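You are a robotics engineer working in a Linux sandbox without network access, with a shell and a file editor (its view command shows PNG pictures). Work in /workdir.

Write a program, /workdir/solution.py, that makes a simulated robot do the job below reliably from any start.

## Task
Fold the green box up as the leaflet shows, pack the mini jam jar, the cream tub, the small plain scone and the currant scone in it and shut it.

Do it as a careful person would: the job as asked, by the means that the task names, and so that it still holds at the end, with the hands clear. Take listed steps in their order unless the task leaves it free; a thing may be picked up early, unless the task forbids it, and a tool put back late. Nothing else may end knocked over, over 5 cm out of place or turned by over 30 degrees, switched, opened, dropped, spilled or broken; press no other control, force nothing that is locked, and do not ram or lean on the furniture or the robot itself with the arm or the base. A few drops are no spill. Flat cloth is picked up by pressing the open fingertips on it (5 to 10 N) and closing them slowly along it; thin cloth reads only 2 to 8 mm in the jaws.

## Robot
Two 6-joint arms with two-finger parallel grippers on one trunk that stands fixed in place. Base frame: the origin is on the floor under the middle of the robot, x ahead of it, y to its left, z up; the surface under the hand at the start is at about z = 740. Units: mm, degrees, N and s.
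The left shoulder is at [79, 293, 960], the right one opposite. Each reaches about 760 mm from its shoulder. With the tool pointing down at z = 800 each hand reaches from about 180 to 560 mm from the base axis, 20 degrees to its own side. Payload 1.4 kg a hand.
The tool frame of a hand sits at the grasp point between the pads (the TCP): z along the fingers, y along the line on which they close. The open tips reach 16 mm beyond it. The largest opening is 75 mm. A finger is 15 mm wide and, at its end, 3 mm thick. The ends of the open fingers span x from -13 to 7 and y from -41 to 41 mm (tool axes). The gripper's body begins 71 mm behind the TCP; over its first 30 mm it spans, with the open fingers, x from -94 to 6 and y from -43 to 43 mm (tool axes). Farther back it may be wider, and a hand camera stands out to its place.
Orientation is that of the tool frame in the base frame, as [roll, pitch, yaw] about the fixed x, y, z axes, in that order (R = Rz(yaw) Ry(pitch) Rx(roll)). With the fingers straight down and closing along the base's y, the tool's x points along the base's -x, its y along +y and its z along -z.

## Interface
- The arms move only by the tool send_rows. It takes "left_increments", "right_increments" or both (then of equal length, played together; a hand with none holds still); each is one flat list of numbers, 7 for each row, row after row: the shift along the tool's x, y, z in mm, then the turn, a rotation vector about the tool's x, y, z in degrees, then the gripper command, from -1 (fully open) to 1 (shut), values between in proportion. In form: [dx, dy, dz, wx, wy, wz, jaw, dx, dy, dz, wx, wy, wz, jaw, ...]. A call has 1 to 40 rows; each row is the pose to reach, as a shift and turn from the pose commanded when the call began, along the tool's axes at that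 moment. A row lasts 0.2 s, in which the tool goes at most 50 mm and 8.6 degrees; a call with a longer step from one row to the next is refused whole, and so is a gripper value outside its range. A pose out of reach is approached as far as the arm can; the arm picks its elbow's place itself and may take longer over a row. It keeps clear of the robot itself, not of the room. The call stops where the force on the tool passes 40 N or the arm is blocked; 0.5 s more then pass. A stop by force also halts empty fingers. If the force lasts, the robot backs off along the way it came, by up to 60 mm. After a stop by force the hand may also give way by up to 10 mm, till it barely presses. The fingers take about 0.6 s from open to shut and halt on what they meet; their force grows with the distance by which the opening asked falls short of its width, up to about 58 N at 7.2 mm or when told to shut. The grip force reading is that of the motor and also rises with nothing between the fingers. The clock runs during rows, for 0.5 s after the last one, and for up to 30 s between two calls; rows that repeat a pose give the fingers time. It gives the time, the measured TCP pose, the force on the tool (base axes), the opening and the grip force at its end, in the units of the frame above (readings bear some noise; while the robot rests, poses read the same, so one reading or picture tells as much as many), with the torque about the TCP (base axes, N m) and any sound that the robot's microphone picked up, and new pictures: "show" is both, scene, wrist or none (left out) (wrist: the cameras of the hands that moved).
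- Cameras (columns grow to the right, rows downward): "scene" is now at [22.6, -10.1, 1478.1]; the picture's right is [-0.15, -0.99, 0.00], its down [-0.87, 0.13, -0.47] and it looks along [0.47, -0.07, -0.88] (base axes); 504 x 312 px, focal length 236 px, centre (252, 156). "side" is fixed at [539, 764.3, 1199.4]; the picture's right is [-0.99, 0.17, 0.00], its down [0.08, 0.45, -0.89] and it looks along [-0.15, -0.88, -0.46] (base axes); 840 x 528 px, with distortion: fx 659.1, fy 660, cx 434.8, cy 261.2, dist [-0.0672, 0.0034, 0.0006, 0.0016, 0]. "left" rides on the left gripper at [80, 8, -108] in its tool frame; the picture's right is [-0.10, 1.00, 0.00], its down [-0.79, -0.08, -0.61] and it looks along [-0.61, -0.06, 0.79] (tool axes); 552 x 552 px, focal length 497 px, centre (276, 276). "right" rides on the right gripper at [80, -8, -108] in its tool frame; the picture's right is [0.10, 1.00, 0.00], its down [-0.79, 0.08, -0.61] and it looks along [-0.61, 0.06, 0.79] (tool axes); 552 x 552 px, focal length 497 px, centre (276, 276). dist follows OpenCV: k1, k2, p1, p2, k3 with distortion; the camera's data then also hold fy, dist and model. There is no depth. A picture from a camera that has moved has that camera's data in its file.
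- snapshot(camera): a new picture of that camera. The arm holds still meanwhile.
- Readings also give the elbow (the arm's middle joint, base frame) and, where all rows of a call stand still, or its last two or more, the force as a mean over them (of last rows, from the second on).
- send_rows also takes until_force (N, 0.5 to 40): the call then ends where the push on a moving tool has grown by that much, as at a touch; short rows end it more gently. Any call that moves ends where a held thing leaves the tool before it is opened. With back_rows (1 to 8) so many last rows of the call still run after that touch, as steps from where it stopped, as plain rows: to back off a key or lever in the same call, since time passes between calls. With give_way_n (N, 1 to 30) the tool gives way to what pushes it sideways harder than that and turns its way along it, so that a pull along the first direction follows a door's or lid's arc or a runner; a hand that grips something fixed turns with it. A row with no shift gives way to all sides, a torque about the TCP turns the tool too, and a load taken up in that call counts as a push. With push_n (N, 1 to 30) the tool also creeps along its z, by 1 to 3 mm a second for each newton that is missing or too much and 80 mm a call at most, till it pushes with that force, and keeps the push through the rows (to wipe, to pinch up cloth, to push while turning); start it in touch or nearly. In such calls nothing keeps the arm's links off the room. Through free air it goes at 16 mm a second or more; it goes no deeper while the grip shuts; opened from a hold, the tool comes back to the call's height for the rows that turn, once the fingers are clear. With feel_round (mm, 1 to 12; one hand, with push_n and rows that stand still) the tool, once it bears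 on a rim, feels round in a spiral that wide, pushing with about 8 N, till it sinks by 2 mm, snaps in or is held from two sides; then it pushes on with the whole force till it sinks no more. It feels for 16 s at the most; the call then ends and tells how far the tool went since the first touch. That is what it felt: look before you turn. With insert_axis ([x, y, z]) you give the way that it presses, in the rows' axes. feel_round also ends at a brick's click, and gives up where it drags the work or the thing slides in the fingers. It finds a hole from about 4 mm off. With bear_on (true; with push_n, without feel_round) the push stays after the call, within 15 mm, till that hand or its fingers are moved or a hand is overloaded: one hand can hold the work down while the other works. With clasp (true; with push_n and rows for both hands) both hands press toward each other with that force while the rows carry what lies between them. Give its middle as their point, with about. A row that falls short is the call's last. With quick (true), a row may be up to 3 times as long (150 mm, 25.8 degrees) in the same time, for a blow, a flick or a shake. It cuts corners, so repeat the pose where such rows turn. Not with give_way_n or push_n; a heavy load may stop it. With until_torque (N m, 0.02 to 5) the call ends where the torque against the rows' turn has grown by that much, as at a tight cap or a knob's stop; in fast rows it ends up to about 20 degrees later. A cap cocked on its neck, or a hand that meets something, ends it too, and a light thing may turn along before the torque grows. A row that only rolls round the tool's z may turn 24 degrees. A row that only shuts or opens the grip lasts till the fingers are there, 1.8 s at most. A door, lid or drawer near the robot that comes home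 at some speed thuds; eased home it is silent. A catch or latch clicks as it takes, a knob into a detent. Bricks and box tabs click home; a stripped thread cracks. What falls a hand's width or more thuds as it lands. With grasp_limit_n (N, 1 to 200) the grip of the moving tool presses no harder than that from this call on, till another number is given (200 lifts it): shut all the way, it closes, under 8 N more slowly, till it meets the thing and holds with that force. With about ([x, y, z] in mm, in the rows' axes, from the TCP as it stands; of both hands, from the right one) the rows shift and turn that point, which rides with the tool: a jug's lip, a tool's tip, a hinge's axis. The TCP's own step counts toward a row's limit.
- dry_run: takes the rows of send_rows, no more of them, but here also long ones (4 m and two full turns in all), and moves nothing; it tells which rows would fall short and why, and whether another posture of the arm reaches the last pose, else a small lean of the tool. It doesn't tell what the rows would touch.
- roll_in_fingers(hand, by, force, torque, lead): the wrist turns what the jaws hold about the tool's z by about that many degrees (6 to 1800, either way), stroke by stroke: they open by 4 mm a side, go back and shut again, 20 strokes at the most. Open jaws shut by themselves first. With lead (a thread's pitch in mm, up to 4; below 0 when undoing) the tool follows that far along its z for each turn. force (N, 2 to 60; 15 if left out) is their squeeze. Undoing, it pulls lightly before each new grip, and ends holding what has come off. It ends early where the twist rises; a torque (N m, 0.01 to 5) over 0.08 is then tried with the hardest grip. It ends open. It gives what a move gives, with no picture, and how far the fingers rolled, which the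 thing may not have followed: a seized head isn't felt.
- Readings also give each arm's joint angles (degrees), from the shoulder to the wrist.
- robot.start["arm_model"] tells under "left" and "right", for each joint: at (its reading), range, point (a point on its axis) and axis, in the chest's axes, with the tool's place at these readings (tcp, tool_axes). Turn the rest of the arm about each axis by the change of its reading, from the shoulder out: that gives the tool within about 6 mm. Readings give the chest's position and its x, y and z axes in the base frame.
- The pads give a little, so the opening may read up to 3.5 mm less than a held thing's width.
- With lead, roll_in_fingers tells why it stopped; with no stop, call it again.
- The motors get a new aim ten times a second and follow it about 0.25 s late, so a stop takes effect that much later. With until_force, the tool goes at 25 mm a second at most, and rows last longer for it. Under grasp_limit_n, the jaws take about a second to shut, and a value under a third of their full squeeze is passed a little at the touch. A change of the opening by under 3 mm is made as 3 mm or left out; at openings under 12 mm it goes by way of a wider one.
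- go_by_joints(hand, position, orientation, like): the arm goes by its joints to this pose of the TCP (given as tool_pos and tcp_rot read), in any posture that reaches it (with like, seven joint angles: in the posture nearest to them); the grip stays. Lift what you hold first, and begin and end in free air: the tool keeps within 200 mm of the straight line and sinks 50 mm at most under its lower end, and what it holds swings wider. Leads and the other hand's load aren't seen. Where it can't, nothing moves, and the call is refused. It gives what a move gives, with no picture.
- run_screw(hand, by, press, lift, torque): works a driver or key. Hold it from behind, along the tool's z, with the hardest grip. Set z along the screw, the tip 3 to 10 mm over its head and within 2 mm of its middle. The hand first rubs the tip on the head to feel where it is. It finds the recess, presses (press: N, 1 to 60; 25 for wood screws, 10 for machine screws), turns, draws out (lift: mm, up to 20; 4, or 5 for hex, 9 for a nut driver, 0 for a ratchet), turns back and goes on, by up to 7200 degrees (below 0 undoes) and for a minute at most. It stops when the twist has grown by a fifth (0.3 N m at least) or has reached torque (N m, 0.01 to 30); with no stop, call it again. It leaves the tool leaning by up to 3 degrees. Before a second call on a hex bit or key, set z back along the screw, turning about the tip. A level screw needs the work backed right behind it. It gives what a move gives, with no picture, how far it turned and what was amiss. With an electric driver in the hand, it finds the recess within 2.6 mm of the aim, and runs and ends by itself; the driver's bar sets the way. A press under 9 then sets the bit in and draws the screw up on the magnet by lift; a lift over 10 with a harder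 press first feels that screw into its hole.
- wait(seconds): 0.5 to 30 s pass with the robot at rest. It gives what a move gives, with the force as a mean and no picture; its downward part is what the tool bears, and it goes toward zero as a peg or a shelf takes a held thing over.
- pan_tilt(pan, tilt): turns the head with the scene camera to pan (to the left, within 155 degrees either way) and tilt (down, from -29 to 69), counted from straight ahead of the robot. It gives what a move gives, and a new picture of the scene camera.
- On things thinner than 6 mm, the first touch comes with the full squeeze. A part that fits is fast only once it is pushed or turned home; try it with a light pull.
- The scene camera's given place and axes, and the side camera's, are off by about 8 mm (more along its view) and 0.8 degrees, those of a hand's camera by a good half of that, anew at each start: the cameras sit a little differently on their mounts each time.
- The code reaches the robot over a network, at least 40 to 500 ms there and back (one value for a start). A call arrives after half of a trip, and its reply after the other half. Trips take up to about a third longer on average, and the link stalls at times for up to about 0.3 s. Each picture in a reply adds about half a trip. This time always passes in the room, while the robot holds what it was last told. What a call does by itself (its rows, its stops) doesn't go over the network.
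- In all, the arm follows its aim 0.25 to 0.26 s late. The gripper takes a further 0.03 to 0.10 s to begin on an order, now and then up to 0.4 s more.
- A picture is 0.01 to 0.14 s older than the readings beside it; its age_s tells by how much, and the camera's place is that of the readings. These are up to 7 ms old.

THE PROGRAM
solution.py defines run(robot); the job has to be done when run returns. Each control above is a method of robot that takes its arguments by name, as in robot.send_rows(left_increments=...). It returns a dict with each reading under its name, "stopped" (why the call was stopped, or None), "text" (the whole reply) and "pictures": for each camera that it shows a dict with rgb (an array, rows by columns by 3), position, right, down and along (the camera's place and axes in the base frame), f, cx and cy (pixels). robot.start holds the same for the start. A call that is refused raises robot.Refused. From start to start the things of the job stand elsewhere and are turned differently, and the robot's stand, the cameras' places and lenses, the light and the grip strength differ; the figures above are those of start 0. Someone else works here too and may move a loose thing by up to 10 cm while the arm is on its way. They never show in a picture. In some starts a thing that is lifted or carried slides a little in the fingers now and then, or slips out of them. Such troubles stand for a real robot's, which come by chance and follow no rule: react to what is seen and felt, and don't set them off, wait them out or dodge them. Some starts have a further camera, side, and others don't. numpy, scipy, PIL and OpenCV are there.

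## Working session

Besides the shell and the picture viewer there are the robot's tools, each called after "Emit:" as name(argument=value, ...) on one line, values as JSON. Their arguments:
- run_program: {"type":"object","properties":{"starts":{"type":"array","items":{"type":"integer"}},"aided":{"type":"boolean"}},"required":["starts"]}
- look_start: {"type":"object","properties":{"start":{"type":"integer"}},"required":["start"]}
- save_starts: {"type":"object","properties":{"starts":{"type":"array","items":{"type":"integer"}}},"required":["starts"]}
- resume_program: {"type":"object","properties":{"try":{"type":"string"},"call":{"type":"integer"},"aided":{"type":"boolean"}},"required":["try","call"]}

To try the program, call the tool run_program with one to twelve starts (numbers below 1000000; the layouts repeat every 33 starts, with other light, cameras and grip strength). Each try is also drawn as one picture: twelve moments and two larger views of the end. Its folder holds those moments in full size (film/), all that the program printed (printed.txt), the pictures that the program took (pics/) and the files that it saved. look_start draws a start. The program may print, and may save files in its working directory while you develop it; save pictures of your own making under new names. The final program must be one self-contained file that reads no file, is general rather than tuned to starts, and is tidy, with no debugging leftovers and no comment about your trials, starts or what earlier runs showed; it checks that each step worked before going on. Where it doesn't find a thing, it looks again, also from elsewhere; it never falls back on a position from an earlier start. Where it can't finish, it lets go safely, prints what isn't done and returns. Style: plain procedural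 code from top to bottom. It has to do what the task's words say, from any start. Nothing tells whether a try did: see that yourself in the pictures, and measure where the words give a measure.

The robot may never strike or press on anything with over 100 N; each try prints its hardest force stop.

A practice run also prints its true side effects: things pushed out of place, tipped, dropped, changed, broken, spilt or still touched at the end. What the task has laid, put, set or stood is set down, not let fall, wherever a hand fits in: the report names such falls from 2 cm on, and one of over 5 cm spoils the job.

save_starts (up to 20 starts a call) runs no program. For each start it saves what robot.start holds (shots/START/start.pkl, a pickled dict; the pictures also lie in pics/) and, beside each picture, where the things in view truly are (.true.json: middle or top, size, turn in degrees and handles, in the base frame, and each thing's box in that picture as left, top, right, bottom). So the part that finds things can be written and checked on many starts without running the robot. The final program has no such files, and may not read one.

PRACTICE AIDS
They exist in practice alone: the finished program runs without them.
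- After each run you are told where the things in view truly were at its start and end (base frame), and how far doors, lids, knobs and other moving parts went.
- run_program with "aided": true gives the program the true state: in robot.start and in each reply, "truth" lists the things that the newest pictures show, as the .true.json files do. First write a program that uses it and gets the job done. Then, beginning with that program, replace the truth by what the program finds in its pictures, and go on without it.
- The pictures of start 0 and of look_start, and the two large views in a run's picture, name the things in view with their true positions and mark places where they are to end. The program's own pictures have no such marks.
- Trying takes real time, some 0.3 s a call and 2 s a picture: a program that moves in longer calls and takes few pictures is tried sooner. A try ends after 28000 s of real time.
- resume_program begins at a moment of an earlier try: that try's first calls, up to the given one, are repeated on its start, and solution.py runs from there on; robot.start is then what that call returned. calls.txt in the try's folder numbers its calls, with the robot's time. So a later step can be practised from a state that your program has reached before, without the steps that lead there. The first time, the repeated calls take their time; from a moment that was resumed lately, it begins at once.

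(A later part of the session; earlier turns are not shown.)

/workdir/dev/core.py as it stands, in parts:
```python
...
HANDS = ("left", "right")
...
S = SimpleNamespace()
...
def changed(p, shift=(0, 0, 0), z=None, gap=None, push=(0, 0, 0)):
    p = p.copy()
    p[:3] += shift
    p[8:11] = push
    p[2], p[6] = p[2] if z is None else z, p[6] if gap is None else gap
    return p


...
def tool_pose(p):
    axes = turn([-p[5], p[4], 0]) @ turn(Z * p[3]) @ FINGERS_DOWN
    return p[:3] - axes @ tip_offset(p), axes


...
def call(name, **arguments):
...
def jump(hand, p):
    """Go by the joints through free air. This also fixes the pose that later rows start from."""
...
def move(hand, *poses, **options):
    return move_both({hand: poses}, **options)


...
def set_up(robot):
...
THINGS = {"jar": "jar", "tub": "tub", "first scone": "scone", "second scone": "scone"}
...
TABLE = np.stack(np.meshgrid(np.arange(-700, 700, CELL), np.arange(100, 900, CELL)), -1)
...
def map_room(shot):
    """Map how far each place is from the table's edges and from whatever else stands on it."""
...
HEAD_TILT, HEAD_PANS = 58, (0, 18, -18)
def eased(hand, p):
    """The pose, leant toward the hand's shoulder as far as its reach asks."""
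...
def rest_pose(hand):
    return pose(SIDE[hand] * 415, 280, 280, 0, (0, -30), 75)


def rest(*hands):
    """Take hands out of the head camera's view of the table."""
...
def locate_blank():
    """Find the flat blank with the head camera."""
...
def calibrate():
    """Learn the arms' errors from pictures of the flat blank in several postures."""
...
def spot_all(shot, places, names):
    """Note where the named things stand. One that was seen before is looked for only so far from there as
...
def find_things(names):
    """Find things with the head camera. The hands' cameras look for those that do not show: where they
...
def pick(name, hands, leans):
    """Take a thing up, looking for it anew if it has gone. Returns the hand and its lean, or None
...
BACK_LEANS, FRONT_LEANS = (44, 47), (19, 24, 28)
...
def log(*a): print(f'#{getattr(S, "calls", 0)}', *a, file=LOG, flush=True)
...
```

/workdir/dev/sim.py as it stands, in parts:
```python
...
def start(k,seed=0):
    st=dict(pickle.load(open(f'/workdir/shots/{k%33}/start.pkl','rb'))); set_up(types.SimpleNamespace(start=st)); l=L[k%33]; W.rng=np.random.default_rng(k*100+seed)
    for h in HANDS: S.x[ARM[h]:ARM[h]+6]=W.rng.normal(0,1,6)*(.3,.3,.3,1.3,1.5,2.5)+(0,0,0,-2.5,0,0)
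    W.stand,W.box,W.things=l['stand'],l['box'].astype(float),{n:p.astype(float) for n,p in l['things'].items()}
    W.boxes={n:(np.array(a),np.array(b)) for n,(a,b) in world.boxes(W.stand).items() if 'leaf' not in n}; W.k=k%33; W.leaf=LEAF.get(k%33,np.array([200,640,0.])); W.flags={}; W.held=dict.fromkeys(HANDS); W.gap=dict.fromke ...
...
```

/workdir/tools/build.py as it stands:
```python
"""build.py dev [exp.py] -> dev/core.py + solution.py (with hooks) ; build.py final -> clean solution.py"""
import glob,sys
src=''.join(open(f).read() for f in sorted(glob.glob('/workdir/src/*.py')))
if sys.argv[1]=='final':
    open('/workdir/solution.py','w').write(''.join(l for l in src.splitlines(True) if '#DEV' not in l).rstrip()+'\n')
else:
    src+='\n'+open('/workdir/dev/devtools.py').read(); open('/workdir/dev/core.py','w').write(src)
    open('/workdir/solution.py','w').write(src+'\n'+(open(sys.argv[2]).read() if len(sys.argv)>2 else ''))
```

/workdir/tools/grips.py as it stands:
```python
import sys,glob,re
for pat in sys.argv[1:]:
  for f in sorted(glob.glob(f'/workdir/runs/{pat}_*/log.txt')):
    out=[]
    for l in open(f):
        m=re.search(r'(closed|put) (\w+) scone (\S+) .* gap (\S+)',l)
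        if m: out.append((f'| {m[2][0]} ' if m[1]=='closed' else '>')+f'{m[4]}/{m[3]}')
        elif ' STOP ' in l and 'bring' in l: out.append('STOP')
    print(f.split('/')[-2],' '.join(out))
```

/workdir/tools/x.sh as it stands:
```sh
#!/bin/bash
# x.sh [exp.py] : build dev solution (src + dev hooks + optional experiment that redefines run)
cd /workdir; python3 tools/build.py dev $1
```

```bash
cd /workdir; cp final_152.py solution.py; for d in runs/155_*; do for w in f s; do grep " CYC $w" $d/log.txt | head -11 | awk -v d=${d##*start} '{if(NR==1) printf "%s %s (%s,%s): ", d,$3,$4,$5; printf "%s/%s%s ", $9,$10,($8=="True"?"*":"") ($11=="True"?"!":"")} END{print ""}'; done; done | sort -k3,3; ls runs/152_start3027/pics | tr '\n' ' ' | cut -c1-1500
```

```text
2249 f (41.5,1.5): 40.3/4.5* 41.9/3.3 43.6/1.7 42.9/2.1 44.2/1.7 42.2/2.9 43.9/2.0 41.6/2.6* 41.9/1.9 41.6/3.2* 42.2/1.4 
3024 f (41.5,1.5): 43.5/2.1 43.1/2.0 43.5/1.7 43.0/2.0 42.4/2.7 45.6/1.0 44.0/2.0 43.5/1.4 42.1/2.9 43.6/1.8 43.0/2.2 
3027 f (41.5,1.5): 44.5/1.7 41.2/4.2 43.6/2.0 43.9/1.4 41.2/3.2* 41.6/2.5* 44.8/1.2 43.2/1.0 41.8/2.8* 43.0/1.4 44.5/1.4 
3028 s (41.5,1.5): 45.8/0.9 43.1/2.7 42.0/2.9 45.2/0.9 45.6/1.3 44.1/1.8 43.3/2.0 44.8/2.0 42.6/3.1 41.6/3.0* 41.4/3.4* 
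3031 f (41.5,1.5): 44.5/1.9 44.8/1.7 44.1/1.7 43.7/2.4 41.4/3.7* 43.3/2.3 46.0/1.6 45.2/1.3 43.3/1.3 42.9/2.3 45.2/0.8 
3034 s (41.5,1.5): 43.3/0.8 42.6/2.2 43.7/2.3 44.1/1.3 41.4/2.8* 43.3/1.5 44.8/1.7 41.0/3.2* 41.4/3.8! 42.9/2.6 43.3/2.5 
2243 f (41.5,3): 42.0/2.7 42.7/2.5 43.4/2.5 43.3/2.2 41.4/2.2* 41.4/2.9* 42.3/3.0 42.1/2.7* 41.3/3.1* 41.4/2.8* 43.3/2.3 
3029 s (41.5,3): 42.6/2.8 42.9/2.0 41.2/3.5* 43.6/2.4 42.2/3.0 42.2/3.0 42.6/2.5 41.6/3.3* 42.2/2.9 41.9/2.8 42.6/2.5 
2243 s (43,2): 42.6/2.1* 43.3/1.8 43.0/3.3* 42.8/1.1* 43.3/0.2* 42.7/0.0* 42.8/0.5* 41.3/0.7 41.4/0.1 43.5/0.0 41.4/0.0 
3028 f (43,2): 41.6/3.8* 44.1/2.1 43.5/2.0 43.9/1.8 44.5/1.8 43.9/2.3 43.3/1.9 43.3/0.0* 43.1/0.1* 42.0/0.5 42.0/1.4 
3034 f (43,2): 41.4/2.8* 42.9/2.6* 42.6/0.4* 41.4/0.5 42.6/0.1 42.9/0.3* 42.2/1.5 42.2/1.5 43.7/0.0* 42.9/0.0 42.9/0.1 
2249 s (44,1.5): 43.6/1.9* 42.6/3.0* 42.2/3.1* 43.6/2.0* 44.6/1.5 43.9/2.3! 44.9/0.9 44.2/1.9 43.6/1.7* 44.2/1.4* 43.9/1.6* 
3024 s (44,1.5): 44.4/1.5 44.4/0.4* 43.5/0.6* 44.2/0.0* 44.4/0.9 44.4/0.3 44.5/0.5* 42.6/0.5 43.7/0.4 42.2/1.3 42.2/0.1 
3027 s (44,1.5): 42.5/2.7* 43.9/1.2* 45.0/1.3 43.7/1.0* 43.7/1.1* 44.5/0.7* 43.7/0.5* 44.1/0.1* 43.4/0.6 42.5/1.4 44.3/0.6 
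3029 f (44,1.5): 44.2/1.3 43.9/2.5* 44.6/1.1* 43.9/2.1* 42.6/2.6* 43.2/1.4* 44.2/0.1* 44.2/0.9 44.6/0.6 43.9/0.7* 43.2/0.1 
3031 s (44,1.5): 44.5/1.3* 42.6/2.0* 44.8/1.6 45.2/0.7 44.5/1.2* 42.9/1.9* 42.6/2.0* 42.9/2.3* 42.9/2.7* 43.3/1.8* 42.9/1.7* 
000_left.json 000_left.png 000_right.json 000_right.png 000_scene.json 000_scene.png 000_side.json 000_side.png 003_scene.json 003_scene.png 004_scene.json 004_scene.png 008_left.json 008_left.png 010_left.json 010_left.png 013_left.json 013_left.png 015_left.json 015_left.png 019_left.json 019_left.png 021_scene.json 021_scene.png 025_right.json 025_right.png 027_right.json 027_right.png 030_right.json 030_right.png 033_right.json 033_right.png 036_right.json 036_right.png 038_scene.json 038_scene.png 039_scene.json 039_scene.png 040_scene.json 040_scene.png 041_scene.json 041_scene.png 045_right.json 045_right.png 047_right.json 047_right.png 060_scene.json 060_scene.png 064_left.json 064_left.png 066_left.json 066_left.png 079_scene.json 079_scene.png 083_left.json 083_left.png 085_left.json 085_left.png 103_scene.json 103_scene.png 112_scene.json 112_scene.png 113_scene.json 113_scene.png 115_left.json 115_left.png 117_left.json 117_left.png 120_left.json 120_left.png 122_left.json 122_left.png 125_left.json 125_left.png 127_scene.json 127_scene.png 130_right.json 130_right.png 132_right.json 132_right.png 135_right.json 135_right.png 137_right.json 137_right.png 139_right.json 139_right.png 142_scene.json 142_scene.png 143_scene.json 143_scene.png 148_scene.json 148_scene.png 149_right.json 149_right.png 156_scene.json 156_scene.png 157_right.json 157_right.png 164_scene.json 164_scene.png 165_right.json 165_right.png 172_scene.json 172_scene.png 173_right.json 173_right
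```

```bash
cd /workdir && python3 tools/grips.py 114 115 | cut -c1-900; grep -n 'grasp_limit_n\|^GRIP' runs/115_start684/solution.py | head; grep -h STOP runs/11[45]_*/log.txt | grep -i 'left the' | cut -c1-110 | head -20; sed -n '/^def holds/,/^def grip/p' runs/115_start684/solution.py | head -40
```

```text
114_start683 | f 40.6/4.1 >40.6/4.2 | s 39.8/4.1 >39.8/4.8 | f 40.3/3.5 >40.3/4.1 | s 41.0/3.2 >41.0/3.1 | f 40.6/3.4 >40.6/3.3 | s 40.1/4.2 >40.1/3.7 | f 42.7/1.8 >42.7/1.9 | s 40.3/3.9 >40.3/3.6 | f 42.0/2.9 >42.0/2.3 | s 40.6/4.2 >40.6/4.3 | f 42.0/2.7 >42.0/2.3 | s 40.3/4.5 >40.3/3.9 | f 41.8/3.2 >40.3/4.1 | s 41.8/2.9 >41.8/2.4 | f 41.5/3.3 >41.5/3.4 | s 40.1/4.2 >40.1/4.0 | f 42.2/3.3 >42.2/1.8 | s 40.3/3.7 >40.3/3.8 | f 42.2/2.2 >42.2/2.6 | s 41.8/2.2 >41.8/2.5 | f 40.6/3.8 >40.6/3.4 | s 41.8/2.3 >41.5/2.4 | f 42.5/1.9 >42.5/2.2 | s 41.8/3.0 >41.8/2.5 | f 40.3/3.4 >40.3/3.7 | s 39.8/4.7 >39.8/4.0 | f 42.2/2.5 >42.0/2.4 | s 41.8/2.3 >41.8/3.1 | f 40.1/4.1 >40.1/4.3 | s 42.0/2.4 >42.0/1.9 | f 42.7/1.9 >40.8/3.9 | s 41.8/2.2 >41.5/2.7 | f 41.5/3.3 >41.8/3.7 | s 40.3/3.8 >40.3/3.9 | f 41.8/2.8 >41.8/2.4 | s 42.5/1.9 >39.6/4.3 | f 39.8/4.0 >39.8/3.9 | s 41.8/2.9 >41.8/2.5 | f 40.3/3.3 
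115_start684 | f 41.1/3.6 >41.1/3.9 | s 44.5/1.6 >44.5/1.8 | s 43.9/2.1 >44.2/2.2 | f 43.5/1.8 >43.5/2.2
115_start685 | f 41.2/3.9 >41.2/4.7 | s 42.0/3.3 >42.0/2.8 | s 41.8/3.2 >41.8/3.1 | f 43.5/2.6 >43.5/3.2
115_start686 | s 44.3/1.8 >44.3/1.5 | f 44.3/1.0 >44.3/1.1 | f 40.7/4.7 >40.7/4.4 | s 43.9/1.9 >44.3/2.3
115_start687 | f 44.4/1.6 >44.4/1.1 | s 40.9/4.2 >40.9/4.3
115_start688 | f 44.4/2.1 >44.4/1.7 | f 40.7/4.2 >40.7/4.6 | s 43.9/1.9 >43.9/2.0
115_start689 | f 39.7/5.5 >39.7/6.0 | s 43.2/2.5 >43.2/2.3 | s 44.5/1.4 >37.1/4.8 STOP | f 44.2/1.5 >44.2/1.3 | s 38.1/3.7 >38.1/3.7
115_start690 | s 40.9/3.8 >40.9/3.9 | f 43.0/2.8 >43.0/1.9 | s 41.6/3.7 >41.6/3.6
115_start691 | f 38.5/5.8 >38.5/5.8 | s 41.7/3.8 >41.7/2.8 | f 41.5/2.9 >41.5/2.3 | s 43.0/2.3 >43.0/2.4
115_start692 | f 41.2/4.2 >41.2/3.5 | s 40.6/3.8 >40.6/4.0 | f 44.1/1.9 >44.1/1.4 | s 43.8/1.2 >43.8/1.3
115_start711 | f 44.5/1.7 >44.5/1.6 | s 44.0/1.3 >44.0/2.1 | f 41.7/2.9 >41.7/4.3
115_start716 | f 41.0/2.8 >41.0/3.1 | s 41.6/2.6 >41.6/2.7 | s 43.0/2.5 >43.0/2.1 | f 42.2/2.8 >42.2/2.9
115_start722 | f 44.5/1.2 >40.3/5.3 | s 40.7/4.0 >40.7/4.1 | s 41.0/4.0 >41.0/3.5 | f 43.1/2.4 >43.1/1.7 | s 43.5/1.8 >43.3/1.5
1068:GRIPS = {"jar": 20, "tub": 10, "scone": 2}
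1199:        set_jaws(hand, 0, grasp_limit_n=GRIPS[THINGS[name]])
1204:    set_jaws(hand, 75, grasp_limit_n=200)
1247:    set_jaws(hand, 2 * KINDS[THINGS[name]][0] + 10, grasp_limit_n=200)
1872:        move(hand, *[seat_pose(hand, 17, 0)] * 6, grasp_limit_n=200)
1873:        move(hand, *[seat_pose(hand, 17, 0)] * 2, grasp_limit_n=6)
1882:        move(hand, seat_pose(hand, 14, 0, 8), step=10, grasp_limit_n=200)
2225:    move(hand, changed(here(hand)), p, p, p, eased(hand, changed(p, z=max(p[2], 170))), step=20, grasp_limit_n=200)
#85 STOP carry/bring stopped in row 6 (right hand): the held thing left the tool; the commanded pose is now th
def holds(hand):
    return 22 < S.reply[hand + "_finger_gap"] < 66


def set_jaws(hand, gap, **options):
    move(hand, *[changed(here(hand), gap=gap)] * 6, **options)


def bring(hand, *poses, step=22):
    """Take the held thing through poses. Returns whether it is still in the jaws."""
    if holds(hand):
        move(hand, *[changed(p, gap=0) for p in poses], step=step, spin=5)
    return holds(hand)


def grip(hand, name, p):
```

```bash
cd /workdir && cat > exp/e33.py <<'E'
SETS = [(0, 1), (0, 1.5), (41.5, 1.5)]
CUR, ROWS, HOME = [], [], {}
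def grip(hand, name, p):
    rng = np.random.default_rng(int(S.reply['clock'] * 10))
    ask, limit = CUR
    home = HOME.setdefault(name, S.things[name].copy())
    move(hand, p, step=12)
    q = p
    for k in range(4):
        move(hand, *[changed(q, gap=ask)] * 6, grasp_limit_n=limit, again=False)
        a = (S.reply[hand + '_finger_gap'], S.reply[hand + '_grasp_force'], bool(S.reply['stopped']))
        end = changed(q, np.r_[home - S.things[name], 0]) if k == 3 else q
        up = changed(q, 24 * Z, gap=ask)
        move(hand, up, changed(up, (15, 0, 10)), changed(up, (-15, 0, 0)), changed(end, 12 * Z, gap=ask), changed(end, 2 * Z, gap=ask), step=9, again=False)
        ROWS.append((*a, S.reply[hand + '_finger_gap'], S.reply[hand + '_grasp_force'], bool(S.reply['stopped'])))
        log('CYC', name[0], ask, limit, *ROWS[-1])
        if S.reply['stopped']:
            move(hand, changed(end, 2 * Z, gap=ask), step=8, again=False)
        wide = changed(end, 2 * Z, gap=68 + rng.uniform(0, 7))
        q = changed(p, tool_pose(p)[1][:, 1] * rng.uniform(-2.5, 2.5), gap=wide[6])
        q[3] += rng.uniform(-8, 8)
        move(hand, wide, wide, q if k < 3 else eased(hand, changed(wide, z=66, gap=75)), step=8 if k < 3 else 18, grasp_limit_n=200)
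    S.things[name] = home.copy()
    return True
def run(robot):
    set_up(robot)
    key = int(abs(robot.start['left_tool_pos'][0]) * 10)
    for hand in HANDS: jump(hand, rest_pose(hand))
    call("pan_tilt", pan=0, tilt=HEAD_TILT)
    calibrate()
    shot = locate_blank()
    spot_all(shot, TABLE, THINGS)
    map_room(shot)
    find_things(THINGS)
    for i, name in enumerate(("first scone", "second scone")):
        CUR[:], ROWS[:] = SETS[(key + i) % 3], []
        try:
            for _ in range(8):
                pick(name, HANDS, FRONT_LEANS) or pick(name, HANDS, (47,))
        except Failed as e:
            print('failed', e)
        r = np.array(ROWS, float).reshape(-1, 6)
        if len(r) >= 4:
            c = r[:, 3] + r[:, 4] / 0.85
            print(name[0], tuple(CUR), 'y', int(-HOME[name][0]), 'width', np.round(np.median(c.reshape(-1, 4), 1), 1), 'gap', np.percentile(r[:, 3], (0, 10, 50, 100)).round(1),
                  'maxF', r[:, 4].max(), 'stops', int(r[:, 2].sum()), int(r[:, 5].sum()))
        rest()
E
tools/x.sh exp/e33.py
```

```text
(no output)
```

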